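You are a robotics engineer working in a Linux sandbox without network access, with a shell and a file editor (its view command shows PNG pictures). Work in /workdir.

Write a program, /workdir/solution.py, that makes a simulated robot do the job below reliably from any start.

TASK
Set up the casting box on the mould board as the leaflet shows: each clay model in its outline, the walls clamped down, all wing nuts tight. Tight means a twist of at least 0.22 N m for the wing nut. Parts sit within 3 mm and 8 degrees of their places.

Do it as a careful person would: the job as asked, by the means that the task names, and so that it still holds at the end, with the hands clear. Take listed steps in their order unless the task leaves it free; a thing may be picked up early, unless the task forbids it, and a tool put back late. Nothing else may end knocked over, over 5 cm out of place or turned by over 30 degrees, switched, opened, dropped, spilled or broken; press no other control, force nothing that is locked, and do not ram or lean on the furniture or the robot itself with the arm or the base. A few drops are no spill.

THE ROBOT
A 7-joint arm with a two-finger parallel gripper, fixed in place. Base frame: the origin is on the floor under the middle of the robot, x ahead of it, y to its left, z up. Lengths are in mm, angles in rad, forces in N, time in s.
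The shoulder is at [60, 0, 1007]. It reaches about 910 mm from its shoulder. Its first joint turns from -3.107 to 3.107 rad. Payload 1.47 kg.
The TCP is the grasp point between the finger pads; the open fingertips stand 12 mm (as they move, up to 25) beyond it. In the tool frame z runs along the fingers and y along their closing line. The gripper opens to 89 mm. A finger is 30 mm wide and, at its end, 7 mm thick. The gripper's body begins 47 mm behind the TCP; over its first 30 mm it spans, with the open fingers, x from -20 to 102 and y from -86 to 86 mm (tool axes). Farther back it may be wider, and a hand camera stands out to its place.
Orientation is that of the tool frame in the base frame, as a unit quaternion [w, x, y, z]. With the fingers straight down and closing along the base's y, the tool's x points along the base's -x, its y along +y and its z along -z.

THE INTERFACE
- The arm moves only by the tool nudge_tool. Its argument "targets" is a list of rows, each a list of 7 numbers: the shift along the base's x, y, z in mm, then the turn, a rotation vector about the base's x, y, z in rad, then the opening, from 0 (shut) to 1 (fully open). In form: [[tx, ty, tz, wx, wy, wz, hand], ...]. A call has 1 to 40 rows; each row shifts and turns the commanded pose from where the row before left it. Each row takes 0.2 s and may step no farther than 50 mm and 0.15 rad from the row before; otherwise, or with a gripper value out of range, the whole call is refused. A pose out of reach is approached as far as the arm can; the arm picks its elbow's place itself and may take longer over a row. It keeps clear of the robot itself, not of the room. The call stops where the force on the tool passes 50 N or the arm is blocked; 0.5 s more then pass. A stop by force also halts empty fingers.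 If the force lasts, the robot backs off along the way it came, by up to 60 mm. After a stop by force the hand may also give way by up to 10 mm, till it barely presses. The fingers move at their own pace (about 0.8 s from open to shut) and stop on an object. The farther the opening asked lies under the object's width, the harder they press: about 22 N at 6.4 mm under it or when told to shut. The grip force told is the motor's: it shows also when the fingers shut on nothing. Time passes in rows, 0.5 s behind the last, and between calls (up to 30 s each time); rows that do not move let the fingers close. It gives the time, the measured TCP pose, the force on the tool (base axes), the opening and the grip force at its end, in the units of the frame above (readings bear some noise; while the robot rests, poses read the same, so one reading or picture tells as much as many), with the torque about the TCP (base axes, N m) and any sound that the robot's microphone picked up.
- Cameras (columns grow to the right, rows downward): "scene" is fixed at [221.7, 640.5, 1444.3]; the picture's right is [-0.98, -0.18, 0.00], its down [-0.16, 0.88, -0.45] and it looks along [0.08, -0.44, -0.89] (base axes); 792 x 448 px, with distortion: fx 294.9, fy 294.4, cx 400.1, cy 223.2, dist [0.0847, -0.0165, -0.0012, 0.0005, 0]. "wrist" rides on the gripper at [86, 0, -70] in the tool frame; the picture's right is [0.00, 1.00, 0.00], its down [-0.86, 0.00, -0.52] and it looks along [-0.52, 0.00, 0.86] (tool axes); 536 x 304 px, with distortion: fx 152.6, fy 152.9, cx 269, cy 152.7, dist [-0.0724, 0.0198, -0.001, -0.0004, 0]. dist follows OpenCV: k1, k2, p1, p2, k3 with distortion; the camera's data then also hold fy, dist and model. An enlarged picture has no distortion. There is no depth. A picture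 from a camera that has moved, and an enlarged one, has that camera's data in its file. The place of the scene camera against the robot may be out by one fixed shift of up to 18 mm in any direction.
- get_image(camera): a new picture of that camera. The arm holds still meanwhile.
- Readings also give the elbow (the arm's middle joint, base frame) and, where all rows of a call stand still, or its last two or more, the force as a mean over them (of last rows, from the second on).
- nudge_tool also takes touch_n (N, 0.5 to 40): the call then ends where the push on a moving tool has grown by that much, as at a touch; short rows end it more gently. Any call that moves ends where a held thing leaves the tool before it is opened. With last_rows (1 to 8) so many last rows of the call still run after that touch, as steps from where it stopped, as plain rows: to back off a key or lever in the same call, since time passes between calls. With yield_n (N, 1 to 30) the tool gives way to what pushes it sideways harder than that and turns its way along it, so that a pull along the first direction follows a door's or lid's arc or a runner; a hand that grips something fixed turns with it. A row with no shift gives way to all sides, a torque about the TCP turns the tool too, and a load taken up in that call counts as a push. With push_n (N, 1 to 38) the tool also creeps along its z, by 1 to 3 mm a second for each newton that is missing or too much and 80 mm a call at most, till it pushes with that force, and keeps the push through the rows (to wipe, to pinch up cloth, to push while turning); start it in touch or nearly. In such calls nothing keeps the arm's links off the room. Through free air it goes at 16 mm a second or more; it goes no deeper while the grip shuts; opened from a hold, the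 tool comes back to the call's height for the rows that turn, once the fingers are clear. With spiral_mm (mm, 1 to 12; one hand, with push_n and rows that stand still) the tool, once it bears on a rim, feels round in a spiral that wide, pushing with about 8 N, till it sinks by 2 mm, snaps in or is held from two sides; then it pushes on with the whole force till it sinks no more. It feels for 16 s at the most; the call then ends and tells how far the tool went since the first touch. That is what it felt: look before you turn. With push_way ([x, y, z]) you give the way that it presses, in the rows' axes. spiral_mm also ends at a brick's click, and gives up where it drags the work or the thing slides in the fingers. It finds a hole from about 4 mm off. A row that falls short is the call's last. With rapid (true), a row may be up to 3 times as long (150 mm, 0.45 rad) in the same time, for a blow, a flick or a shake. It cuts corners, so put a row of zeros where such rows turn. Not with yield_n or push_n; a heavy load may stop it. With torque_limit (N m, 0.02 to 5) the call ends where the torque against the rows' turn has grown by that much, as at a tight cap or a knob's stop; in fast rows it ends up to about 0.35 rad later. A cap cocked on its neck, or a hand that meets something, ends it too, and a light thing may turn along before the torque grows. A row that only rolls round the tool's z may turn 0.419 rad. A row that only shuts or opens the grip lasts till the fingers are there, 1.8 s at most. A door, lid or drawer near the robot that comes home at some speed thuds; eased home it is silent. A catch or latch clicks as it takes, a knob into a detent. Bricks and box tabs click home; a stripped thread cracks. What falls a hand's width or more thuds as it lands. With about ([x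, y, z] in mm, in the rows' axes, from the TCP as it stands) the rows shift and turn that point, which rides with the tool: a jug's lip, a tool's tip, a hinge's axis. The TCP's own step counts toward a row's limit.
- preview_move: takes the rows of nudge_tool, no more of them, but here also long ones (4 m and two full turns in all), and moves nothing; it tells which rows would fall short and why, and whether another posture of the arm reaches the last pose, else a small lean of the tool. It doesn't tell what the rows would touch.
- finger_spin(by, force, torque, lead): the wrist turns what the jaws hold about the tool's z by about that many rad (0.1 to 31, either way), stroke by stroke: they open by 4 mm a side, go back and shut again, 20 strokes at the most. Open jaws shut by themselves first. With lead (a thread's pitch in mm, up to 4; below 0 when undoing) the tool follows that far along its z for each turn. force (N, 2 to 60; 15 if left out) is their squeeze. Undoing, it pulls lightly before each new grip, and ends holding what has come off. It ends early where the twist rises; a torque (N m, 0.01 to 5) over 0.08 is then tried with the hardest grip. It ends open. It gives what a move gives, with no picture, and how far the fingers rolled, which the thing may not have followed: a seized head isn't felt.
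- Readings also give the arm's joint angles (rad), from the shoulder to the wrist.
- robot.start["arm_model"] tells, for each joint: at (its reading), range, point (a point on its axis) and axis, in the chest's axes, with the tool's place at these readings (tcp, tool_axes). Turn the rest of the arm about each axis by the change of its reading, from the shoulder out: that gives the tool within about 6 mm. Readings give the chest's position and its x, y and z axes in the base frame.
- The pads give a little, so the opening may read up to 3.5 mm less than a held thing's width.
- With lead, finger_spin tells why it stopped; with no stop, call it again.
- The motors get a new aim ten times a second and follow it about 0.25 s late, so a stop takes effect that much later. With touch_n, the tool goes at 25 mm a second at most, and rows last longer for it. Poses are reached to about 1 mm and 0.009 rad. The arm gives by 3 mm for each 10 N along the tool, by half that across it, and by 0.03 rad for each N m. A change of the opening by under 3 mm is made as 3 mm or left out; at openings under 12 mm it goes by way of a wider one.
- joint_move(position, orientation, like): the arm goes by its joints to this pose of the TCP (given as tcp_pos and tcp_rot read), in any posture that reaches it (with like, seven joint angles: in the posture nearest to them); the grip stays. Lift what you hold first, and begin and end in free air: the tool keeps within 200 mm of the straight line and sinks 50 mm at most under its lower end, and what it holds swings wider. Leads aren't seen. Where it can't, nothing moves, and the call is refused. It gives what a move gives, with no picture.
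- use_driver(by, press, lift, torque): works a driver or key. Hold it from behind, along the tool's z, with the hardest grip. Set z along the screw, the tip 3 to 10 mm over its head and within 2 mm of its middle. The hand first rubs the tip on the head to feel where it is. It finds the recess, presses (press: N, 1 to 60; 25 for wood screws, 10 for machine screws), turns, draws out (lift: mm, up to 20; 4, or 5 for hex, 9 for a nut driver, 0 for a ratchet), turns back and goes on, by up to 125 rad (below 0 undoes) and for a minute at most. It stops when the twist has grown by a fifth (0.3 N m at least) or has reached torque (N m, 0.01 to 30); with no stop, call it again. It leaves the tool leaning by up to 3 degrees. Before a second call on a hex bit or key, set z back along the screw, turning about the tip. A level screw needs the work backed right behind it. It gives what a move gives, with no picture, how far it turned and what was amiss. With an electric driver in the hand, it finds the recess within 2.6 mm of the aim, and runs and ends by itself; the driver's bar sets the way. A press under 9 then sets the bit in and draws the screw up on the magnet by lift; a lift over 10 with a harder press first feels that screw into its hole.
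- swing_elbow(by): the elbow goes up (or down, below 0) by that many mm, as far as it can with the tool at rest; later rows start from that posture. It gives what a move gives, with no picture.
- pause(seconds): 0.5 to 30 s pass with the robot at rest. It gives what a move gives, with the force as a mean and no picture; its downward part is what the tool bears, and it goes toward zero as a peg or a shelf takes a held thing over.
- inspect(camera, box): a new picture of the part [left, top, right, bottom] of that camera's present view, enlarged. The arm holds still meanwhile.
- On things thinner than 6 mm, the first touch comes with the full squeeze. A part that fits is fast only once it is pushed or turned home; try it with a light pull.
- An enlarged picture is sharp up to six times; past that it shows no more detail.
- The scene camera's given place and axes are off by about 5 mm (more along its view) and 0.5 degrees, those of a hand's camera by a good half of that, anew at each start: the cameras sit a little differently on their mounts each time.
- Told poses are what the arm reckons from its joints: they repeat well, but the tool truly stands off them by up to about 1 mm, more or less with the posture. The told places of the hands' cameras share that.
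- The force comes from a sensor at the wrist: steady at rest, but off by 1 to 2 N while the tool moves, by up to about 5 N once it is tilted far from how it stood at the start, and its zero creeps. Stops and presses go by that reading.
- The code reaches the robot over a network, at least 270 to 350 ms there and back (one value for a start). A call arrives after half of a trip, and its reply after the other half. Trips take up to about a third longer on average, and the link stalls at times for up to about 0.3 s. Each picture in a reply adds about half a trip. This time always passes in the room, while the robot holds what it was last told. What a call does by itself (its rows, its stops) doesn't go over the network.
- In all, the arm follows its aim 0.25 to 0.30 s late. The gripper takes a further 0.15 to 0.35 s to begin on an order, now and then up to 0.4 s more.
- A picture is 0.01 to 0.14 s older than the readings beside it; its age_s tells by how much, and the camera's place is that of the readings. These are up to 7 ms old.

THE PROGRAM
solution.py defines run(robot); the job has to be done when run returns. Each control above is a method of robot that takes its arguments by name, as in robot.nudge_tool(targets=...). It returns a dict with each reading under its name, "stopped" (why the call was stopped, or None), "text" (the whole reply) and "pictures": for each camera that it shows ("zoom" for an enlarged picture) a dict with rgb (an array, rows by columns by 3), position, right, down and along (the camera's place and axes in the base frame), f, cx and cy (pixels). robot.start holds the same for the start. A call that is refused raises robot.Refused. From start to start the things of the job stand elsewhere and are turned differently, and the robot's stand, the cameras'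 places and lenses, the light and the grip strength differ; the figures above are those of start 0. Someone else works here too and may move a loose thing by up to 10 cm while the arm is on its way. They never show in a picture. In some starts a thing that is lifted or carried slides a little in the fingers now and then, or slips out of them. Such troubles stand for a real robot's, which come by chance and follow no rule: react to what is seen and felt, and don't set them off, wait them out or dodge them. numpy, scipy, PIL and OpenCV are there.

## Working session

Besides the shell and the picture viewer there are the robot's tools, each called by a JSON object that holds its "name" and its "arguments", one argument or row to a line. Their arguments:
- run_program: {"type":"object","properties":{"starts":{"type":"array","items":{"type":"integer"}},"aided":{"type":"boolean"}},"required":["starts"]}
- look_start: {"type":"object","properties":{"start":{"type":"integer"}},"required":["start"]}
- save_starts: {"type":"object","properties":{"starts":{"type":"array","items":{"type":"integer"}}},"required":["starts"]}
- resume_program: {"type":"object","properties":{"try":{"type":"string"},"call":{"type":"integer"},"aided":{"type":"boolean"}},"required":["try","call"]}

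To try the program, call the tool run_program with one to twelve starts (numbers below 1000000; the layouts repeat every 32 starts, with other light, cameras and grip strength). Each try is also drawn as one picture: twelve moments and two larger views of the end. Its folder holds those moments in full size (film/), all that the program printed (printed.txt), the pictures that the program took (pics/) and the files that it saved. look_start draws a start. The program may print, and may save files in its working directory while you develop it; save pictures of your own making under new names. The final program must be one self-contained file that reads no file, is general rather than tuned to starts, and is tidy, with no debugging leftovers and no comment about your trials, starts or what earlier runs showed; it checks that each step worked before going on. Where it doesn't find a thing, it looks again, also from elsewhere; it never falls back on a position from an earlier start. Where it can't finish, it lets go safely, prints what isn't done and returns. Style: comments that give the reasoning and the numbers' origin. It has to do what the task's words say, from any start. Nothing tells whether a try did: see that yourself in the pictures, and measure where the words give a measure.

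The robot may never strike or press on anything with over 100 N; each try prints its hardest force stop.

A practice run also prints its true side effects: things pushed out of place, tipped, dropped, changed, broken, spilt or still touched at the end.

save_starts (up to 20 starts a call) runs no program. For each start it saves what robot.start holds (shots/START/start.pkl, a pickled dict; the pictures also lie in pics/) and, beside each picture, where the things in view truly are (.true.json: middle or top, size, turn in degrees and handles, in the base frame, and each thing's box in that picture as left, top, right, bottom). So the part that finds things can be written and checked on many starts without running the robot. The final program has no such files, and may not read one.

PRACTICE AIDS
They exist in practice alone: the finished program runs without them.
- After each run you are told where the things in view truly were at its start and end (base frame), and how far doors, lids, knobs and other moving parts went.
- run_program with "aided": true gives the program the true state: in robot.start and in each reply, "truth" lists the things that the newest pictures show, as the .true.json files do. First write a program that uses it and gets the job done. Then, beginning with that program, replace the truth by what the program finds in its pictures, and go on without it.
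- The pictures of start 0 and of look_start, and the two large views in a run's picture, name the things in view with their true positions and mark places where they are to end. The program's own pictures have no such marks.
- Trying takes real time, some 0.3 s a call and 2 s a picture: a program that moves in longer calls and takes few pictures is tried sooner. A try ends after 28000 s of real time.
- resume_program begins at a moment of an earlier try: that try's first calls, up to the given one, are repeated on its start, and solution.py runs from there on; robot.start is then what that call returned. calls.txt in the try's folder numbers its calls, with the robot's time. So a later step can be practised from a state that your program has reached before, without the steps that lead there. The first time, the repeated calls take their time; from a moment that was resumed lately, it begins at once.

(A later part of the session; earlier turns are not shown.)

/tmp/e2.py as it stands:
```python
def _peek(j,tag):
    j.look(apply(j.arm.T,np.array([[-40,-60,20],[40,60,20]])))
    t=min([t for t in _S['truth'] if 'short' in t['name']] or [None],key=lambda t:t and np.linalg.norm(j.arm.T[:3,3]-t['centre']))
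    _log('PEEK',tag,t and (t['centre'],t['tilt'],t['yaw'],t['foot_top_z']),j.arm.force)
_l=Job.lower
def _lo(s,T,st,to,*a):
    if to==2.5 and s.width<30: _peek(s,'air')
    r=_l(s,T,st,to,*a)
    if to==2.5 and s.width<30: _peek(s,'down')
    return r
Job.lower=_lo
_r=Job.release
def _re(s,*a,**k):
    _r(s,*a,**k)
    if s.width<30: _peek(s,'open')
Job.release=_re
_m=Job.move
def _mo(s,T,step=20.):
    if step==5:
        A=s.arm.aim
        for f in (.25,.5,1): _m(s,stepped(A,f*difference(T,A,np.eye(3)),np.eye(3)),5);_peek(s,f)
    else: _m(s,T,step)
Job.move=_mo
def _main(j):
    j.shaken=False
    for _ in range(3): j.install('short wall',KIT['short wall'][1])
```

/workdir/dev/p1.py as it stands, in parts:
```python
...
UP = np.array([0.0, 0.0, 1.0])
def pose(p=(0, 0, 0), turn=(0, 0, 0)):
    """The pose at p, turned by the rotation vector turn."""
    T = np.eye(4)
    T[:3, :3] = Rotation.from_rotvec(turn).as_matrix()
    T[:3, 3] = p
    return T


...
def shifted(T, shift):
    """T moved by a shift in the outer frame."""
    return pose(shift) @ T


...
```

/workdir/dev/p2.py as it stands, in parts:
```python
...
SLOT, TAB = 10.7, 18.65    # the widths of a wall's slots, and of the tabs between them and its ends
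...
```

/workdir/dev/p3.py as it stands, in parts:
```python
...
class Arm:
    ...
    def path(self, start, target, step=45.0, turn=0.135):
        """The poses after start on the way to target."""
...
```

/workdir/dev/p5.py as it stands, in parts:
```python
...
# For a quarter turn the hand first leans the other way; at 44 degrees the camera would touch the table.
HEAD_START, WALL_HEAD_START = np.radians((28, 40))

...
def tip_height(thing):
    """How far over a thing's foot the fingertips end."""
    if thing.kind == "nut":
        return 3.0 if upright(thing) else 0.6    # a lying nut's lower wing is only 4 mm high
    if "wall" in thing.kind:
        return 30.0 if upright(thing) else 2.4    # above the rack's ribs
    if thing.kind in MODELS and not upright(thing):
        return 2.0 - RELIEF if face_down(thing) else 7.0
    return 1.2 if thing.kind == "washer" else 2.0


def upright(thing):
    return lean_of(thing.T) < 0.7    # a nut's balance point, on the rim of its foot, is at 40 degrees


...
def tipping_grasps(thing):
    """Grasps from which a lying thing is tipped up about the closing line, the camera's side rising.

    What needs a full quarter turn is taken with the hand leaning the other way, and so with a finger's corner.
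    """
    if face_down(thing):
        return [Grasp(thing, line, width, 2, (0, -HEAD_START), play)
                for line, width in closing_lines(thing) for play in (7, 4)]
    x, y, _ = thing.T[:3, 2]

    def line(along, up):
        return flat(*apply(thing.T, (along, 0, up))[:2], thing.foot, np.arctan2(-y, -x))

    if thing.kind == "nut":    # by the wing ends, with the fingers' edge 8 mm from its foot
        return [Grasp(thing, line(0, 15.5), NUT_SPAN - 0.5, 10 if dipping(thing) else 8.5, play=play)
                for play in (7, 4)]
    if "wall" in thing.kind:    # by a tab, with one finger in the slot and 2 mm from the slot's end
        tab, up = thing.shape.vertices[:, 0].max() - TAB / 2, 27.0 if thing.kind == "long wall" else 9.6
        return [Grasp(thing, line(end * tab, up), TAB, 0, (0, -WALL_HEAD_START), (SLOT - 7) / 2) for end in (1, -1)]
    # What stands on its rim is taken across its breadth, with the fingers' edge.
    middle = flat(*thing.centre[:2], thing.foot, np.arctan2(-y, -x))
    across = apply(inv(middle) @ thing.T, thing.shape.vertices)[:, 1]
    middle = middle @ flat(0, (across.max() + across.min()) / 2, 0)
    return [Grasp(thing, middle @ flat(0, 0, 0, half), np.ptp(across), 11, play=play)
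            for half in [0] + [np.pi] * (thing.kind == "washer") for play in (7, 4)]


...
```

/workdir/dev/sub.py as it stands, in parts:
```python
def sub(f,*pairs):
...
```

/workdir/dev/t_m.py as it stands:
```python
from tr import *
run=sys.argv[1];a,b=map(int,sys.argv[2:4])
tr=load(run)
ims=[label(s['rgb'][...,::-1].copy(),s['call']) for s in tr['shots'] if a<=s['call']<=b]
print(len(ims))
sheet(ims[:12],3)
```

```bash
cd /workdir && cat dev/p8.py
```

```text
# ---------------------------------------------------------------------------
# Taking things and putting them in their places.
# ---------------------------------------------------------------------------
# How far above its place a part first meets what takes it (a model meets its pegs).
ENTRY = {"long wall": GROOVE_DEPTH, "short wall": WALL_HEIGHT, "bar": STUD_TOP - WALL_TOP,
         "washer": STUD_TOP - WALL_TOP - BAR_THICK, "nut": 10.5, **dict.fromkeys(MODELS, 11.0)}
# In how many turns about the vertical a part fits its place.
SYMMETRY = {**dict.fromkeys(MODELS, 1), "leaf": 2, "long wall": 2, "short wall": 2, "bar": 2, "washer": 8, "nut": 24}
# Leans of the hand about its closing line and across it, the safest first. Across, one finger stands
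# higher than the other: by 5 to 8 mm for the last ones, which is all that the low parts allow.
LEANS = ((0, 0), (0.2, 0), (0.35, 0), (0.5, 0), (0, 0.14), (0.35, 0.14), (0.55, 0.14), (0.7, 0.2))


class Fitter(Finder):
    def choose(self, thing, grasps, goals=()):
        """The best free grasp, and the best of the goals for it, or None."""
        whole = self.bench.heights(6)
        maps = [(self.bench.heights(margin, thing), margin, cost)
                for margin, cost in ((7, 0), (4, 0.7), (2, 2), (0.5, 5))]

        def trouble(grasp, T, gap):
            fingers = apply(T, finger_points(round(grasp.width), round(gap)))
            cost = next((cost for heights, margin, cost in maps
                         if margin >= grasp.margin and heights.room(fingers) > 0.3), np.inf)
            if cost == np.inf or whole.room(self.hand_points(T, gap)) < 4:
                return np.inf
            in_reach = self.reaches(T) and self.reaches(shifted(T, UP * 50))
            return cost + 0.3 * abs(self.arm.polar(T)[3]) if in_reach else np.inf

        for grasp in grasps:    # what has failed three times isn't tried again
            misses = sum(map(grasp.is_like, thing.bad_grasps))
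            grasp.cost += 5 * misses if misses < 3 else np.inf
        least, best = np.inf, None
        for grasp in sorted(grasps, key=lambda grasp: grasp.cost):
            cost = grasp.cost + trouble(grasp, grasp.T, grasp.gap) if grasp.cost < least else np.inf
            for goal in (goals or [None]) if cost < least else []:
                total = cost + (trouble(grasp, goal @ inv(grasp.hold), grasp.width + 8) if goals else 0)
                if total < least:
                    least, best = total, (grasp, goal)
        return best

    def goals(self, kind):
        """The poses in which a part may be let go in the first open place of its kind."""
        place = self.bench.board @ next(place for place in KIT[kind] if not self.bench.part_at(kind, place))
        turns = np.linspace(0, 2 * np.pi, SYMMETRY[kind], endpoint=False)
        return [place @ flat(0, 0, THREAD_START * (kind == "nut"), turn) for turn in turns]

    def plan(self, thing):
        """The grasp for a thing's next step and the pose that it leads to (none for a lying thing), or None."""
        if thing.askew:
            return None
        if not upright(thing):
            return self.choose(thing, tipping_grasps(thing))
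        return self.choose(thing, placing_grasps(thing), self.goals(thing.kind))

    def pick(self, thing, grasp):
        arm = self.arm
        thing.bad_grasps.append(grasp.T)    # until it has held
        arm.set_gap(grasp.gap)
        if arm.radius(grasp.T[:3, 3]) > 700:    # a stop on the way puts the elbow right, for the full reach
            self.go_to_view(thing.centre, 210, arm.polar(grasp.T)[3])
        fingers = apply(grasp.T, finger_points(round(grasp.width), round(grasp.gap)))
        depth = (apply(thing.T, thing.shape.vertices) @ grasp.way).max() - (fingers @ grasp.way).min()
        self.travel(shifted(grasp.T, grasp.way * (depth + 12)))
        if self.lower(grasp.T, 3.5, 4, grasp.way) > 2.5:
            raise Failed(f"a finger met something on the way down to the {thing.kind}")
        self.lift(thing, grasp)
        thing.bad_grasps.clear()

    def lift(self, thing, grasp):
        arm = self.arm
        arm.set_gap(0)
        self.width = arm.gap
        if not grasp.least < self.width < grasp.width + 4:
            arm.set_gap(grasp.gap)
            raise Failed(f"the jaws shut to {self.width:.0f} mm, the {thing.kind} measures {grasp.width:.0f}")
        self.held, self.hold = thing, grasp.hold
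        self.rise(30)

    def release(self, play=4.0, rise=60.0):
        self.held = None
        self.arm.set_gap(self.arm.gap + 2 * play)
        if rise:
            self.rise(rise)

    def grounded(self, T):
        """The tool pose T, raised or lowered until the held thing or a finger touches the table."""
        points = np.vstack([apply(self.hold, self.held.shape.vertices), finger_points(round(self.width))])
        return shifted(T, UP * (self.bench.table - apply(T, points)[:, 2].min()))

    def free_spots(self, poses_at, margin):
        """Tool poses with the held thing on the table and a margin away from all else, the nearest first.

        poses_at(point) gives the tool poses to try with the TCP over a point.
        """
        arm, bench, shape = self.arm, self.bench, self.held.shape
        wide, near = bench.heights(margin, self.held), bench.heights(10, self.held)
        spots = [arm.cartesian([bearing, radius, bench.table + 60, 0, 0, 0])[:3, 3]
                 for radius in range(380, 661, 20) for bearing in np.arange(-1.5, 2.4, 0.05)]
        for spot in sorted(spots, key=lambda spot: np.linalg.norm(spot - arm.T[:3, 3])):
            for T in poses_at(spot) if wide.room(spot[None]) > 59 and bench.on_table([spot], 10) else []:
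                T = self.grounded(T)
                if (wide.room(apply(T @ self.hold, shape.point)) > -1 and near.room(self.hand_points(T, 60)) > 4
                        and bench.on_table(box(shape.vertices, T @ self.hold, 0), 10)):
                    yield T

    def go_to_spot(self, poses_at, above):
        """Travels to above(T) for a free spot T, if possible one from which the held thing can make its next step."""
        thing = self.held

        def spots():    # with room to topple, or for the fingers on any side, or just free
            for margin in (55, 32, 10)[not thing.askew:]:
                yield from itertools.islice(self.free_spots(poses_at, margin), 300)

        def promising(T):
            thing.let_go(T @ self.hold, self.bench.table)
            planned = self.plan(thing)
            # The wrist keeps 0.5 rad in hand, as the thing won't lie just as planned.
            return planned and abs(self.arm.polar(planned[0].T)[3]) < WRIST_LIMIT - 0.5

        best = [] if thing.askew else itertools.islice(filter(promising, spots()), 3)
        for T in itertools.chain(best, itertools.islice(spots(), 0, None, 25)):
            with contextlib.suppress(NoWay):
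                self.travel(above(T))
                return T
        raise Failed(f"there is no free spot for the {thing.kind}")

    def put_down(self, T, play, rise):
        """From just above T, lowers the held thing until the table takes it, and lets it go."""
        early = self.lower(shifted(T, -UP * 25), 1.5, 2.5) - 25
        if early > RELIEF + 2 and not self.held.askew:
            # Either something lies there, or the thing hangs lower than thought: another spot will tell.
            self.bench.clutter.append((self.held.shape, self.held.T))
            self.hold = inv(self.arm.T) @ shifted(self.held.T, -UP * early)
            raise Failed(f"the {self.held.kind} touched down too early")
        if abs(self.arm.aim[2, 1]) > 0.1:    # the lower finger sinks as it opens
            self.rise(play * abs(self.arm.aim[2, 1]))
        self.held.let_go(self.held.T, self.bench.table)
        self.release(play, rise)

    def righted(self):
        """The tool's turn that brings the held thing toward its nearest rest, leaning by 35 degrees at most."""
        tool = pose(turn=rotvec(self.arm.T))
        if not self.held.askew:
            return tool
        turn = righting(self.held.kind, tool @ self.hold)
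        turns = (pose(turn=share * turn) @ tool for share in np.linspace(1, 0, 20))
        return next((T for T in turns if -T[2, 2] > np.cos(0.61)), tool)

    def set_aside(self):
        """Puts the held thing down where the upright hand reaches it easily."""
        arm, askew, tool = self.arm, self.held.askew, self.righted()

        def poses_at(spot):
            swing = arm.polar(flat(*spot) @ FINGERS_DOWN)[0] - arm.polar(arm.T)[0]
            turns = sorted(np.arange(-3, 3, 0.5), key=abs)
            return filter(self.reaches, (flat(*spot, swing + turn) @ tool for turn in turns))

        toppling = np.linalg.norm(righting(self.held.kind, tool @ self.hold)) > 0.5 and abs(tool[2, 1]) > 0.4
        self.put_down(self.go_to_spot(poses_at, lambda T: shifted(T, UP * (40 if askew else 25))), 7, 0)
        if toppling:    # the lower finger gets out from under it, and the upper one pushes it over
            self.move(shifted(arm.aim, -25 * unit(arm.aim[:3, 2] * (1, 1, 0))), 5)
        elif askew:    # going straight up, a leaning finger would push it back
            self.move(arm.aim @ pose(-UP * 30))
        self.rise(60)

    def fetch(self, thing, grasps=fetching_grasps):
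        """Moves a thing from where it can't be taken properly, leaning the hand as little as its reach needs."""
        for along, across in LEANS:
            if across and on_edge(thing) and not thing.askew:    # it would be tilted, and topple when let go
                break
            best = self.choose(thing, grasps(thing, along, across))
            if best:
                self.pick(thing, best[0])
                self.set_aside()
                return True
        return False

    def pushes(self, thing):
        """Free ways to push a thing with the back of a shut finger, as (first tool pose, shift); the plainest first."""
        bench, points, fingers = self.bench, apply(thing.T, thing.shape.point), finger_points(0)
        whole, others = bench.heights(6), bench.heights(1, thing)
        for (along, across), length, turn in itertools.product(
                ((0, 0), (0.25, 0), (0, 0.3), (0.4, 0.4), (0, 0.6)), (45, 75, 105), np.radians(range(0, 360, 15))):
            line = flat(*thing.centre, yaw_of(bench.board) + turn)
            # The finger, 7 mm thick, comes down 13 mm behind the thing and ends 2 mm above the table.
            x, y, _ = apply(inv(line), points).T
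            back = y[np.abs(x) < 30].min() - 20
            way = np.linspace(0, length + 13, 12)[:, None] * line[:3, 1]
            middles = thing.centre + way * length / (length + 13)
            # It may graze what it lies against, so only its inner four fifths need a free way.
            if (others.room((0.8 * (points - thing.centre) + middles[:, None]).reshape(-1, 3)) < -1
                    or not bench.on_table(middles[-1:], 5)):
                continue
            for lean, half in itertools.product(both_ways(along, across), (0, np.pi)):
                T = line @ flat(0, back, 0, half) @ FINGERS_DOWN @ pose(turn=(*lean, 0)) @ pose(-UP * tip_length(0))
                T = shifted(T, UP * (thing.foot + 2 - apply(T, fingers)[:, 2].min()))
                if all(self.reaches(shifted(T, shift)) for shift in (way[0], way[-1], UP * 50)):
                    for start in (shifted(T, offset * line[:3, 0]) for offset in (0, 8, -8, 14, -14)):
                        if all(others.room(apply(start, fingers) + shift) > 0.3
                               and whole.room(self.hand_points(start, 0) + shift) > 4 for shift in way):
                            yield start, way[-1]
                            break

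    def shove(self, thing):
        """Pushes a thing along the table to where the jaws can take it; says whether there was a way."""
        arm = self.arm
        for T, shift in self.pushes(thing):
            start, thing.T = thing.T, shifted(thing.T, shift - 13 * unit(shift))
            if any(self.choose(thing, fetching_grasps(thing, *lean)) for lean in LEANS[:4]):
                end, thing.T = thing.T, start
                arm.set_gap(0)
                self.travel(shifted(T, UP * 40))
                if self.lower(T, 3.5, 4) > 2.5:
                    raise Failed(f"a finger met something behind the {thing.kind}")
                arm.rows([np.r_[shift / 30, 0, 0, 0]] * 30 + [STILL] * 2, touch_n=6)
                thing.T = end
                self.move(shifted(arm.aim, -5 * unit(shift)))
                self.rise(50)
                return True
            thing.T = start
        return False

    def make_way(self, thing):
        """Gets a thing, or else a neighbour that hems it in, onto a free spot."""
        if not thing.askew and (self.fetch(thing) or not on_edge(thing) and self.shove(thing)):
            return
        if self.fetch(thing, rough_grasps):
            return
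        thing.bad_grasps.append(np.eye(4))    # no grasp at all counts as a miss, too
        for other in sorted(self.bench.loose(), key=lambda t: np.linalg.norm(t.centre - thing.centre))[1:4]:
            apart = np.linalg.norm(apply(other.T, other.shape.point) - thing.centre, axis=1).min()
            close = apart < thing.shape.radius + 40
            if close and "wall" not in other.kind and self.locate(other) and self.fetch(other):
                return
        raise Failed(f"the {thing.kind} can't be taken where it lies")

    def stand_up(self, thing, grasp):
        """Tips a lying thing onto its foot: the hand leans over, in the arm's own plane, and lets it go on the table.

        The hand can't lean far enough for a nut whose axis dips, so that one is first laid level. A model that
        lies face down is first stood on its rim, where the jaws keep it from rolling while they take it anew.
        """
        angles = [NUT_DIP] if dipping(thing) else [np.radians(87) - WALL_HEAD_START] if thing.long else TIPPINGS
        twice = face_down(thing)
        self.pick(thing, grasp)

        def poses_at(spot):
            poses = [self.tool_pose(spot, 0, angle) for angle in angles] if self.arm.radius(spot) > 510 else []
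            return [T for T in poses if self.arm.posture(T) is not None]    # nearer in, the elbow would fold up

        tipped = self.go_to_spot(poses_at, lambda T: self.tool_pose(T[:3, 3] + UP * 100, 0))
        above = self.arm.aim
        if abs(self.arm.joints[2]) > 0.1:
            self.arm.straighten(above)
        try:
            self.move(shifted(tipped, UP * 100))
            self.move(shifted(tipped, UP * 12))
            if twice:
                self.put_down(tipped, 2, 5)
                grasp = tipping_grasps(thing)[0]
                grasp.least = MODEL_THICK    # it may have rolled a little
                self.move(grasp.T)
                self.lift(thing, grasp)
                tipped = self.grounded(tipped)
                self.move(shifted(tipped, UP * 20))
            self.put_down(tipped, min(7.5, (grasp.gap - grasp.width) / 2) if thing.long else 7.5, 0)
            if thing.long:    # a finger has to come out of the slot the way it went in
                tipped = self.arm.aim @ pose(-UP * 20)
                self.move(tipped, 5)
        finally:
            self.arm.move(shifted(tipped, UP * 100), 20)
            self.arm.move(above)

    def measure_hold(self):
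        """Finds how the held thing really sits in the jaws."""
        thing, tool = self.held, self.arm.T
        shape, axes, expected = thing.shape, tool[:3, :3], tool @ self.hold
        picture = self.look(box(shape.vertices, expected, 14))
        # The jaws square and centre a flat-sided thing; the rest is as the grasp left it.
        firm = (3, 0.3, 0.3, 0.004, 0.01, 0.003) if thing.long else (2.5, 1, 0.7, 0.02, 0.02, 0.1)
        fit = refine(shape, expected, [picture], firm, axes)
        # It may also have slid along the pads, or turned between them.
        pitches, yaws = (np.arange(-0.2, 0.21, 0.02), [0]) if thing.long else [np.arange(-0.3, 0.31, 0.1)] * 2
        pad = pose((0, 0, tip_length(self.width) - 6))
        poses = [tool @ pad @ pose(turn=(0, pitch, yaw)) @ inv(pad) @ self.hold for pitch in pitches for yaw in yaws]
        for guess in sweep(shape, poses, grid(axes[:, 0], axes[:, 2], 14, 8, 1), [picture], 0.7):
            slid = refine(shape, guess, [picture], np.multiply(firm, (1, 1, 4, 1, 4, 1)), axes)
            if slid.support > fit.support + 0.1:    # a wrong pose gains up to 0.08 by chance
                fit = slid
        if fit.support < 0.45:
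            raise Failed(f"the {thing.kind} doesn't sit in the jaws as it should")
        self.hold = inv(tool) @ fit.T
        return fit

    def take_anew(self, goal, hold):
        """Stands the held wall on the level surface beside its place, and takes it again with this hold.

        The camera sees a held wall edge on, and may miss that it has slid or tilted by a few mm.
        """
        outward = -np.sign(apply(inv(goal), self.bench.board[:3, 3])[1])
        T = goal @ flat(14, 13 * outward, ENTRY[self.held.kind])    # clear of the groove and of all slots
        self.travel(shifted(T @ inv(self.hold), UP * 25))
        self.lower(shifted(T @ inv(self.hold), -UP * 8), 2, 3)
        self.arm.set_gap(self.width + 6)
        self.hold = hold
        self.move(T @ inv(hold))
        self.arm.set_gap(0)

    def seat(self, goal):
        """Lowers the held part into its place, which the height of the hand then tells.

        The fits leave under 1 mm of play, about what the arm is out by. So a part that lands on a rim is
        lifted and tried 0.9 to 1.7 mm aside, each time in a new direction (by the golden angle, 2.4 rad).
        """
        arm, thing, kind, first_hold = self.arm, self.held, self.held.kind, self.hold
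        # A peg or a groove's rim holds a part up by 4 to 6 mm, the top of a stud by 10 mm or more.
        slack = 2.0 if kind in MODELS else 2.5 if "wall" in kind else 4.5
        for attempt in range(3):
            if attempt and "wall" in kind:
                self.take_anew(goal, first_hold)
                self.rise(5)
            else:
                self.travel(shifted(goal @ inv(self.hold), UP * (ENTRY[kind] + (25 if thing.long else 12))))
            self.measure_hold()
            height = ENTRY[kind] + 5
            for probe in range(7):
                radius, angle = 0.9 * probe ** 0.35, 2.4 * (probe + 7 * attempt) - 0.8
                home = goal @ flat(radius * np.cos(angle), radius * np.sin(angle), 0) @ inv(self.hold)
                self.move(shifted(home, UP * height))
                for step, touch in ((2, 3), (1.5, 7)):
                    if height > 0.8:
                        height = self.lower(shifted(home, -UP * 4), step, touch) - 4
                if height <= slack:
                    return
                if height > ENTRY[kind] + 1.5 and not thing.long:
                    # It hangs lower than thought. A picture tells the direction to it well, but not the distance.
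                    sight = self.hold[:3, 3] - self.mount[:3, 3]
                    self.hold, height = shifted(self.hold, sight * (height - ENTRY[kind]) / sight[2]), ENTRY[kind]
                self.rise(3)
                height += 3
            self.rise(max(0, ENTRY[kind] + 12 - height))
        raise Failed(f"the {kind} doesn't go into its place")

    def sits(self, thing, picture=None):
        """Whether a part is seen at its pose, within 2.3 mm and 5 degrees, from here or from another side."""
        kind, screens = thing.kind, self.bench.screens(thing)
        for wrist in (None, 0.8, -0.8):
            if wrist:
                self.go_to_view(thing.centre, 210 if thing.long else 150, wrist)
            if wrist or not picture:
                picture = self.look(box(thing.shape.vertices, thing.T, 12))
            # A printed outline matches like its model. A seated model leaves at most 0.2 of the line bare.
            if kind in MODELS and (bare_share(picture, kind, self.bench.board) > 0.28
                                   or colour_share(picture, kind, thing.T, screens) < 0.8):
                continue
            fit = refine(thing.shape, thing.T, [picture], (3, 3, 0.2, 0.003, 0.003, 0.1), screens=screens)
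            off = difference(fit.T, thing.T, np.eye(3))
            if fit.support > 0.5 and np.linalg.norm(off[:3]) < 2.3 and abs(off[5]) < 0.09:
                return True
        return False

    def clear_hand(self):
        """After any trouble: ends with the jaws empty and above the things."""
        if not self.held:
            self.arm.set_gap(self.arm.gap + 8)
        heights = self.bench.heights(2, self.held)
        self.rise(np.clip(25 - heights.room(self.moving_points(self.arm.T)), 0, 70))
        if self.held:
            self.set_aside()
```

```bash
cd /workdir && ls runs | tail -8; grep PEEK runs/038_start73/log.txt; python3 dev/t_m.py 038_start73 399 413; cat dev/mkres.py; cat dev/dbg.py
```

```text
034_start73
034_start74
034_start75
034_start76
035_start74
036_start72
037_start73
038_start73
 399 1079 PEEK air ([531.0, -293.0, 779.0], 3, -112.0, [753.0, 806.0]) [ 0.5 -0.6 -0.2]
 401 1083 PEEK down ([531.0, -292.0, 768.0], 3, -112.0, [741.0, 794.0]) [ 0.2 -0.2  0.6]
 403 1085 PEEK open ([557.0, -303.0, 744.0], 90, -113.0, [740.0, 749.0]) [ 0.4 -0.4  0.2]
 405 1087 PEEK 0.25 ([557.0, -303.0, 744.0], 90, -113.0, [740.0, 749.0]) [ 0.6 -0.6  0.1]
 407 1089 PEEK 0.5 ([557.0, -303.0, 744.0], 90, -113.0, [740.0, 749.0]) [ 0.5 -0.5  0. ]
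 409 1092 PEEK 1 ([557.0, -303.0, 744.0], 90, -113.0, [740.0, 749.0]) [ 0.5 -0.5  0.3]
 434 1157 PEEK air ([548.0, -300.0, 780.0], 3, -113.0, [753.0, 806.0]) [ 0.6 -0.4 -0.3]
 436 1160 PEEK down ([549.0, -300.0, 768.0], 3, -113.0, [741.0, 794.0]) [ 0.3 -0.6  0.5]
 438 1163 PEEK open ([576.0, -312.0, 744.0], 90, -113.0, [740.0, 749.0]) [ 0.5 -0.5  0.2]
 440 1165 PEEK 0.25 ([576.0, -312.0, 744.0], 90, -113.0, [740.0, 749.0]) [ 0.7 -0.5  0.1]
 442 1167 PEEK 0.5 ([576.0, -312.0, 744.0], 90, -113.0, [740.0, 749.0]) [ 0.8 -0.3 -0.1]
 444 1169 PEEK 1 ([576.0, -312.0, 744.0], 90, -113.0, [740.0, 749.0]) [ 0.7 -0.5 -0.2]
7
"""python3 dev/mkres.py RUN KEY [extra.py] : builds solution.py that resumes from a saved state"""
import sys,pickle,base64,re,subprocess,glob
run,key=sys.argv[1],sys.argv[2]
tr=pickle.load(open(f'runs/{run}/trace.pkl','rb'))
st=next(l for l in tr['locates'] if l[0]>=int(key));key=st[0];print('resume at',key);base=next(r[5:] for r in sorted(glob.glob('runs/*'+run[3:]))[::-1] if r[5:]<=run and 'survey' in pickle.load(open(r+'/trace.pkl','rb'))['states']);s0=pickle.load(open(f'runs/{base}/trace.pkl','rb'))['states']['survey'];st={**s0,**st[2]}
sys.path.insert(0,'dev');import tr as TR;st['white']=TR.load(base)['shots'][0]['white']
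blob=base64.b64encode(pickle.dumps(st)).decode()
src=f'''
import base64
_ST=pickle.loads(base64.b64decode("{blob}"))
def _restore(robot):
    j=Job.__new__(Job);j.arm=Arm(robot);s=_ST
    j.pictures={{k:dict(v,rgb=np.zeros((304,536,3) if k=='wrist' else (448,792,3),np.uint8)) for k,v in s['pictures'].items()}}
    j.mount,j.correction,j.ceiling=s['mount'],s['c'],s['ceiling'];j.held=j.hold=j.width=None;j.white=s['white'];j.elbow_play=.3;j.shaken=True
    j.bench=Bench(s['B'],j.arm.shoulder)
    for k,T,pl in s['things']:
        t=Thing(k,T);t.placed=pl;j.bench.things.append(t);t.askew=bool(not pl and k in KIT and j.bench.on_board(t))
    j.bench.rack=[(RACK,T) for T in s['rack']];j.bench.ground=s['ground'];j.arm.aim=s['aim'];j.arm.hand=s['hand']
    _S['calls']={key if key!='survey' else 0}
    return j
def _main(j): j.assemble(KIT);j.clamp();j.persist(j.review)
def _run(robot):
    try: _main(_restore(robot))
    except Failed as e: print('Not done:',e)
'''
if len(sys.argv)>3: src+=open(sys.argv[3]).read()
parts=''.join(open(f).read() for f in sorted(glob.glob('dev/p[0-9].py')))
open('solution.py','w').write(parts+open('dev/dbg.py').read()+src)
subprocess.run('python3 -c "import solution"',shell=True)


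# ---- development trace ----
import pickle,time as _time,traceback
np.set_printoptions(precision=1,suppress=True,linewidth=220)
_S=dict(calls=0,t=0,shots=[],job=None,states={},depth=0)
class _Spy:
    def __init__(s,r): s.r=r;s.start=r.start;s.Refused=r.Refused
    def __getattr__(s,n):
        def f(**k):
            d=getattr(s.r,n)(**k);_S['calls']+=1;_S['t']=d.get('t',_S['t']);st=d.get('stopped');_S['truth']=d.get('truth')
            extra=[l for l in d['text'].split('\n') if any(w in l for w in('sound','heard','spiral','felt','short','reach','thud','crack','click'))]
            if n!='inspect' and (extra or (st and 'as much as was asked' not in st and 'by the amount asked' not in st) or 'push_n' in k): _log('  !',n,{a:b for a,b in k.items() if a!='targets'} if n=='nudge_tool' else '',(st or '')[:160],[e[:200] for e in extra if e[:30]!=(st or '')[:30]],'gap',d.get('finger_gap'),'F',d.get('force'))
            return d
        return f
def _log(*a):
    with open('log.txt','a') as f: print('%4d %4.0f'%(_S['calls'],_S['t']),*a,file=f)
def _d(A,B,axes=np.eye(3)): return difference(A,B,axes)*[1,1,1,57.3,57.3,57.3]
def _state(j): return dict(c=j.correction,B=j.bench.board,things=[(t.kind,t.T.copy(),t.placed) for t in j.bench.things],rack=[T for _,T in j.bench.rack],ground=cv2.convexHull(j.bench.ground.astype(np.float32))[:,0],mount=j.mount,ceiling=j.ceiling,aim=j.arm.aim,hand=j.arm.hand,pictures={k:{a:b for a,b in v.items() if a!='rgb'} for k,v in j.pictures.items()})
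def _wrap(name,after):
    f=getattr(Job,name)
    def g(s,*a,**k):
        pre=(s.hold,a[0].T.copy() if a and hasattr(a[0],'kind') else None);r=f(s,*a,**k);after(s,r,pre,*a,**k);return r
    setattr(Job,name,g)
_wrap('calibrate',lambda s,r,p,*a:_log('cal',s.correction[:3,3],np.degrees(rotvec(s.correction)).round(2).tolist(),s.bench.board[:3,3],'%.2f'%np.degrees(yaw_of(s.bench.board))))
_wrap('survey',lambda s,r,p,*a,**k:(_log('survey missing',s.missing()),_S['states'].setdefault('survey',_state(s))))
_wrap('locate',lambda s,r,p,t:_log('locate',t.kind,r,t.centre,'moved %.1f'%np.linalg.norm(t.T[:3,3]-p[1][:3,3]),'lean %.0f'%np.degrees(lean_of(t.T))+' ASKEW'*bool(t.askew),'merit',_S.pop('merit',None),'r %.0f'%s.arm.radius(t.centre)))
_loc=Job.locate
def _locate(s,t):
    _S.setdefault('locates',[]).append((_S['calls'],s.bench.things.index(t),{k:v for k,v in _state(s).items() if k not in('pictures','ground')}));return _loc(s,t)
Job.locate=_locate
_exa=Job.examine
def _examine(s,t,spot):
    _S.setdefault('examines',[]).append((_S['calls'],s.bench.things.index(t),spot,{k:v for k,v in _state(s).items() if k not in('pictures','ground')}))
    _S['sups']=[];_S['cov']=None;r=_exa(s,t,spot)
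    _log('  examine',spot.round(),r,'sups',_S['sups'],'cov',_S['cov']);return r
Job.examine=_examine
_cov=Patches.covered
def _covered(s,T):
    r=_cov(s,T);_S['cov']='%.2f'%r.mean() if len(r) else None;return r
Patches.covered=_covered
_wrap('pick',lambda s,r,p,t,g:_log('pick',t.kind,'w %.1f gap %.1f play %.1f'%(g.width,s.arm.gap,(g.gap-g.width)/2),'polar',s.arm.polar(g.T)[3:].round(2).tolist(),'J3 %.2f'%s.arm.joints[2]))
_wrap('measure_hold',lambda s,r,p:_log(' hold',_d(s.hold,p[0]),'sup %.2f'%r.support))
_wrap('lower',lambda s,r,p,T,st,to,*a:_log('  lower %.1f'%r,bool(s.arm.stopped),'err',_d(s.arm.T,s.arm.aim)[[0,1,5]].round(2).tolist()) if s.held else (_log('  lower(pick) %.1f'%r) if s.arm.stopped else None))
_wrap('seat',lambda s,r,p,g:_log(' seated',_d(s.arm.T@s.hold,g,g[:3,:3]),'F',s.arm.force))
_wrap('sits',lambda s,r,p,t,*a:_log(' sits',t.kind,r,_S.get('fit')) if not (r and a) else None)
_wrap('review',lambda s,r,p:_log(' review',r))
_wrap('shove',lambda s,r,p,t:_log(' shove',t.kind,r,t.centre))
_wrap('take_anew',lambda s,r,p,*a:_log(' anew gap',s.arm.gap))
_wrap('set_aside',lambda s,r,p:_log(' aside',s.arm.T[:3,3]))
_wrap('stand_up',lambda s,r,p,n,g:_log(' stood',n.centre,s.arm.joints))
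_wrap('screw_on',lambda s,r,p,pl:(_log('== screwed'),_S['states'].update({_S['calls']:_state(s)})))
_wrap('turn_nut',lambda s,r,p,n,a,pace,**k:_S.setdefault('tw',[]).append(('%.2f'%s.arm.torque[2] if abs(a)<1 else '|' if r else '~')) if k.get('torque_limit')!=SNUG else _log('  turn %.2f'%a,r,'z %.2f'%(n.T[2,3]-s.bench.board[2,3]-66),'tcp %.1f'%(s.arm.T[2,3]-s.bench.board[2,3]),'gap',s.arm.gap,'F',s.arm.force,'M %.2f'%s.arm.torque[2]))
_wrap('reach_nut',lambda s,r,p,n:_log('reach nut z %.2f'%(n.T[2,3]-s.bench.board[2,3]-66),_d(n.T,p[1]),'M %.2f'%s.arm.torque[2]))
_wrap('tighten',lambda s,r,p,pl,*a:(_log('== tight',a,'z %.2f'%(s.bench.part_at('nut',pl).T[2,3]-s.bench.board[2,3]-66),'twists',' '.join(_S.pop('tw',[]))),_S['states'].update({_S['calls']:_state(s)})))
def _inst(s,r,p,k,pl):
    if _S['calls'] not in _S['states']:
        _S['states'][_S['calls']]=_state(s)
        if r: _log('== installed',k)
_wrap('install',_inst)
def _look(s,pic,p,pts): _S['shots'].append(dict(call=_S['calls'],jpg=cv2.imencode('.jpg',pic.rgb,[cv2.IMWRITE_JPEG_QUALITY,92,cv2.IMWRITE_JPEG_SAMPLING_FACTOR,cv2.IMWRITE_JPEG_SAMPLING_FACTOR_444])[1],truth=_S.get('truth'),f=pic.f,centre=pic.centre,told=pic.told,T=s.arm.T,gap=s.arm.gap,hold=s.hold if s.held else None,kind=s.held and s.held.kind))
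_wrap('look',_look)
_find=Search.find
def _f(s,*a,**k):
    r=_find(s,*a,**k);_S['merit']=sorted(_S.get('merit',[])+[round(float(x[0]),2) for x in r])[::-1][:2];return r
Search.find=_f
_refine=refine
def refine(sh,T,*a,**k):
    r=_refine(sh,T,*a,**k)
    if len(a[0])>1: _S.setdefault('sups',[]).append('%.2f/%.0f'%(r.support,np.degrees(lean_of(r.T))))
    _S['fit']='%s sup %.2f'%(_d(r.T,T),r.support);return r
_F=Failed.__init__
def _fi(s,*a): _F(s,*a);_log('  FAILED',*a)
Failed.__init__=_fi
_run=run
def run(robot):
    try: _run(_Spy(robot))
    finally:
        _log('end, cpu %.0f'%_time.process_time());pickle.dump(dict(locates=_S.get('locates'),examines=_S.get('examines'),shots=_S['shots'],states=_S['states']),open('trace.pkl','wb'))
```

View /tmp/m.png

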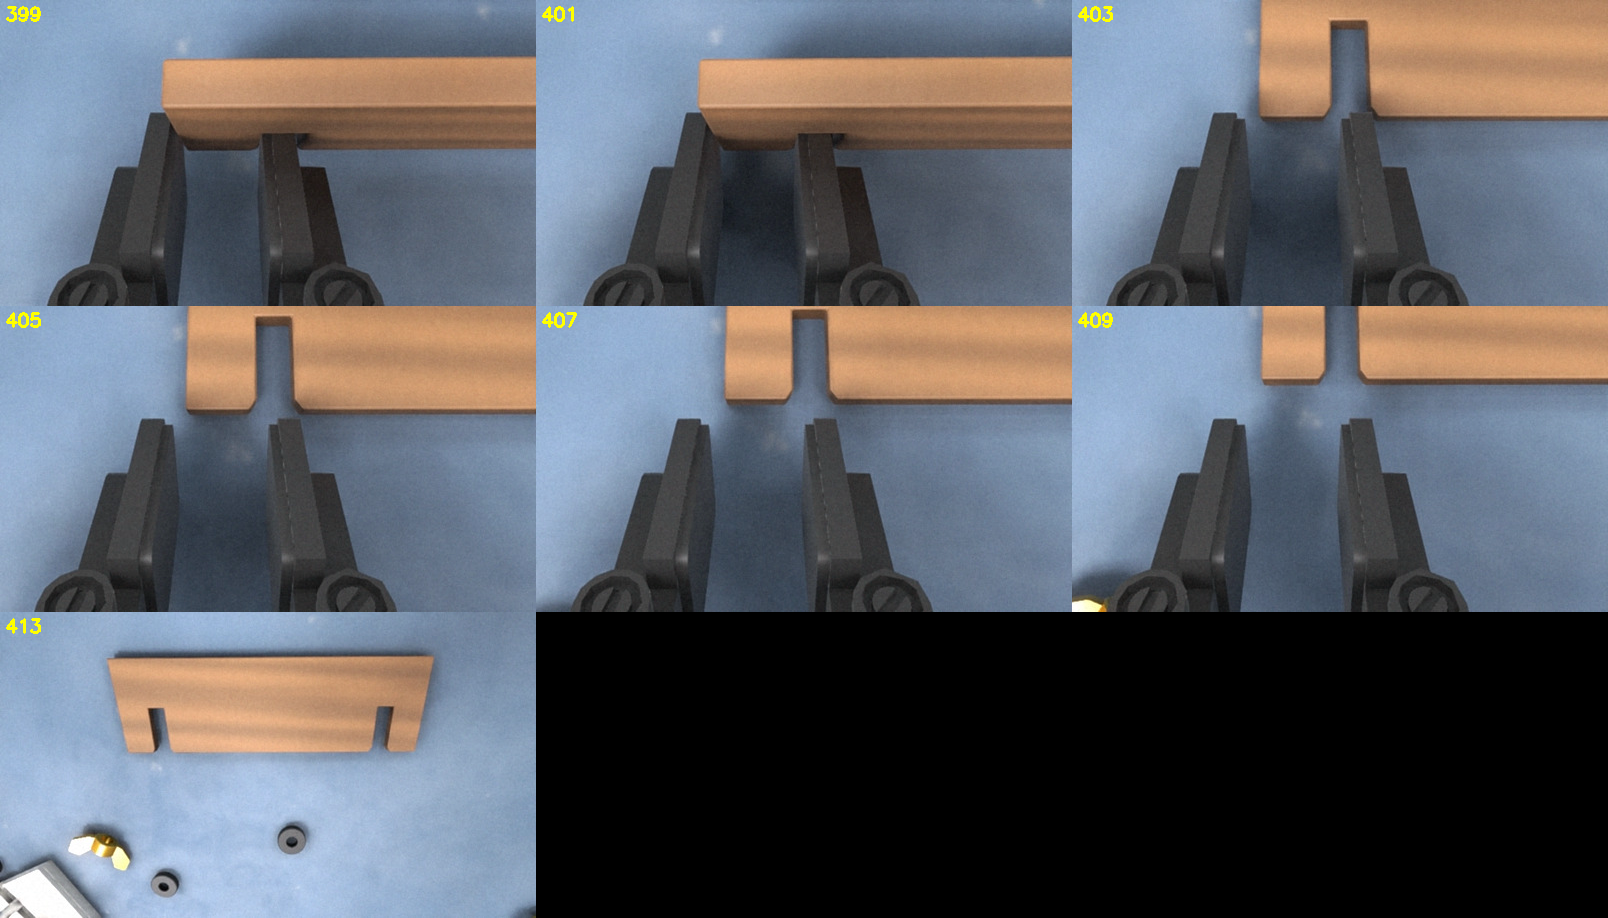

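```bash
cd /workdir && mkdir -p dev/bak5 && cp dev/p?.py dev/bak5/ && cat dev/sub.py && python3 - <<'E'
import sys; sys.path.insert(0,'dev')
from sub import sub
sub('p5','HEAD_START, WALL_HEAD_START = np.radians((28, 40))','HEAD_START, WALL_HEAD_START = np.radians((28, 42))')
sub('p5','''        return 30.0 if upright(thing) else 2.4    # above the rack's ribs
''','''        # Above the rack's ribs. Deeper in a lying wall, a leaning finger wouldn't fit into the slot's length.
        return 30.0 if upright(thing) else 4.2
''')
sub('p5','''    if "wall" in thing.kind:    # by a tab, with one finger in the slot and 2 mm from the slot's end
        tab, up = thing.shape.vertices[:, 0].max() - TAB / 2, 27.0 if thing.kind == "long wall" else 9.6''','''    if "wall" in thing.kind:    # by a tab, with one finger in the slot and just short of the slot's end
        tab, up = thing.shape.vertices[:, 0].max() - TAB / 2, 27.0 if thing.kind == "long wall" else 10.2''')
sub('p8','''            if thing.long:    # a finger has to come out of the slot the way it went in
                tipped = self.arm.aim @ pose(-UP * 20)
''','''            if thing.long:    # a finger has to come out of the slot without rising against its end
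                tipped = shifted(self.arm.aim, -20 * self.arm.aim[:3, 2] * (1, 1, 0.3))
''')
E
python3 dev/mkres.py 037_start73 388 /tmp/e2.py
```

```text
def sub(f,*pairs):
    s=open(f'/workdir/dev/{f}.py').read()
    for a,b in zip(pairs[::2],pairs[1::2]):
        if isinstance(a,tuple):
            assert s.count(a[0])==1,(f,a,s.count(a[0]));i=s.index(a[0]);s=s[:i]+b+s[s.index(a[1],i):]
        else:
            assert s.count(a)==1,(f,a,s.count(a));s=s.replace(a,b)
    open(f'/workdir/dev/{f}.py','w').write(s)
resume at 388
```

{"name": "resume_program", "arguments": {
  "try": "037_start73",
  "call": 388,
  "aided": true
}}

```text
start 73: the program ran to its end; ended at 1136 s after 38 calls; force stops 0; side effects: none; picture: runs/039_start73/film.png
truly, at the start (base frame, mm): owl model middle [393.0, -115.0, 749.0], turned 137.0 degrees; bear model middle [243.0, -228.0, 749.0], turned -109.0 degrees; pig model middle [336.0, -210.0, 748.0], turned 179.0 degrees; paw model middle [605.0, -65.0, 748.0], turned -151.0 degrees; heart model middle [483.0, -363.0, 748.0], turned 141.0 degrees; leaf model middle [550.0, -322.0, 748.0], turned -175.0 degrees; long mould wall middle [328.0, 367.0, 772.0], turned -88.0 degrees; short mould wall middle [236.0, 363.0, 772.0], turned -88.0 degrees; clamp bar middle [606.0, 328.0, 746.0], turned 92.0 degrees; long mould wall middle [374.0, 368.0, 772.0], turned -88.0 degrees; short mould wall middle [282.0, 365.0, 772.0], turned -88.0 degrees; clamp bar middle [488.0, 354.0, 746.0], turned -119.0 degrees; thick washer middle [575.0, 125.0, 744.0], turned -132.0 degrees; thick washer middle [471.0, -167.0, 744.0], turned 87.0 degrees; thick washer middle [467.0, -282.0, 744.0], turned -139.0 degrees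; thick washer middle [545.0, -41.0, 744.0], turned 148.0 degrees
truly, at the end (base frame, mm): owl model middle [421.0, 110.0, 767.0], turned -89.0 degrees; bear model middle [423.0, 50.0, 767.0], turned -90.0 degrees; pig model middle [422.0, -9.0, 766.0], turned -90.0 degrees; paw model middle [359.0, 110.0, 766.0], turned -90.0 degrees; heart model middle [357.0, 50.0, 766.0], turned -90.0 degrees; leaf model middle [358.0, -9.0, 766.0], turned -90.0 degrees; long mould wall middle [462.0, 50.0, 778.0], turned 90.0 degrees; short mould wall middle [391.0, -50.0, 778.0], turned -180.0 degrees; clamp bar middle [606.0, 328.0, 746.0], turned 92.0 degrees; long mould wall middle [318.0, 50.0, 778.0], turned 90.0 degrees; short mould wall middle [390.0, 150.0, 778.0], turned 0.0 degrees; clamp bar middle [488.0, 354.0, 746.0], turned -119.0 degrees; thick washer middle [575.0, 125.0, 744.0], turned -132.0 degrees; thick washer middle [471.0, -167.0, 744.0], turned 87.0 degrees; thick washer middle [467.0, -282.0, 744.0], turned -139.0 degrees; thick washer middle [545.0, -41.0, 744.0], turned 148.0 degrees
```

```bash
cd /workdir && cat runs/039_start73/log.txt; python3 dev/t_m.py 039_start73 395 413
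```

```text
 390 1055 locate short wall True [ 568.2 -277.4  743.5] moved 0.9 lean 90 merit [1.35, 1.09] r 579
 395 1068 pick short wall w 18.6 gap 18.7 play 1.8 polar [-0.86, -0.33, 0.66] J3 -0.03
 399 1079 PEEK air ([531.0, -294.0, 778.0], 3, -113.0, [752.0, 805.0]) [ 0.4 -0.6 -0.1]
 400 1082   lower 25.5 True err [0.27, -0.42, 0.01]
 401 1082 PEEK down ([532.0, -294.0, 767.0], 3, -113.0, [740.0, 793.0]) [ 0.1 -0.5  0.6]
 403 1084 PEEK open ([531.0, -293.0, 766.0], 0, -113.0, [740.0, 792.0]) [ 0.3 -0.2  0.4]
 405 1086 PEEK 0.25 ([531.0, -293.0, 766.0], 0, -113.0, [740.0, 792.0]) [ 0.7 -0.7  0.5]
 407 1088 PEEK 0.5 ([531.0, -293.0, 766.0], 0, -113.0, [740.0, 792.0]) [ 0.3 -0.4  0.3]
 409 1090 PEEK 1 ([531.0, -293.0, 766.0], 0, -113.0, [740.0, 792.0]) [ 0.5 -0.6  0.3]
 411 1096  stood [ 530.8 -293.6  765. ] [-0.3  0.3 -0.1  2.   0.   0.9 -0. ]
 413 1099 locate short wall True [ 530.7 -293.3  765. ] moved 0.4 lean 0 merit [1.36, 1.15] r 555
 418 1113 pick short wall w 8.6 gap 8.8 play 7.0 polar [1.39, 0.0, -0.0] J3 -0.25
 420 1122  hold [-0.1  0.1  0.   0.   0.  -0. ] sup 0.92
 422 1131   lower 3.7 True err [0.51, 0.34, -0.02]
 422 1131  seated [-0.5 -0.3 -0.3  0.1  0.1 -0. ] F [ 0.3 -0.8  0.5]
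 425 1135 PEEK open ([390.0, 150.0, 778.0], 0, 0.0, [752.0, 804.0]) [ 0.4 -0.6 -0.2]
 426 1135  sits short wall True [-0.3  0.5 -0.1  0.1 -0.1  0.1] sup 0.96
 426 1135 == installed short wall
 426 1135 end, cpu 4
7
```

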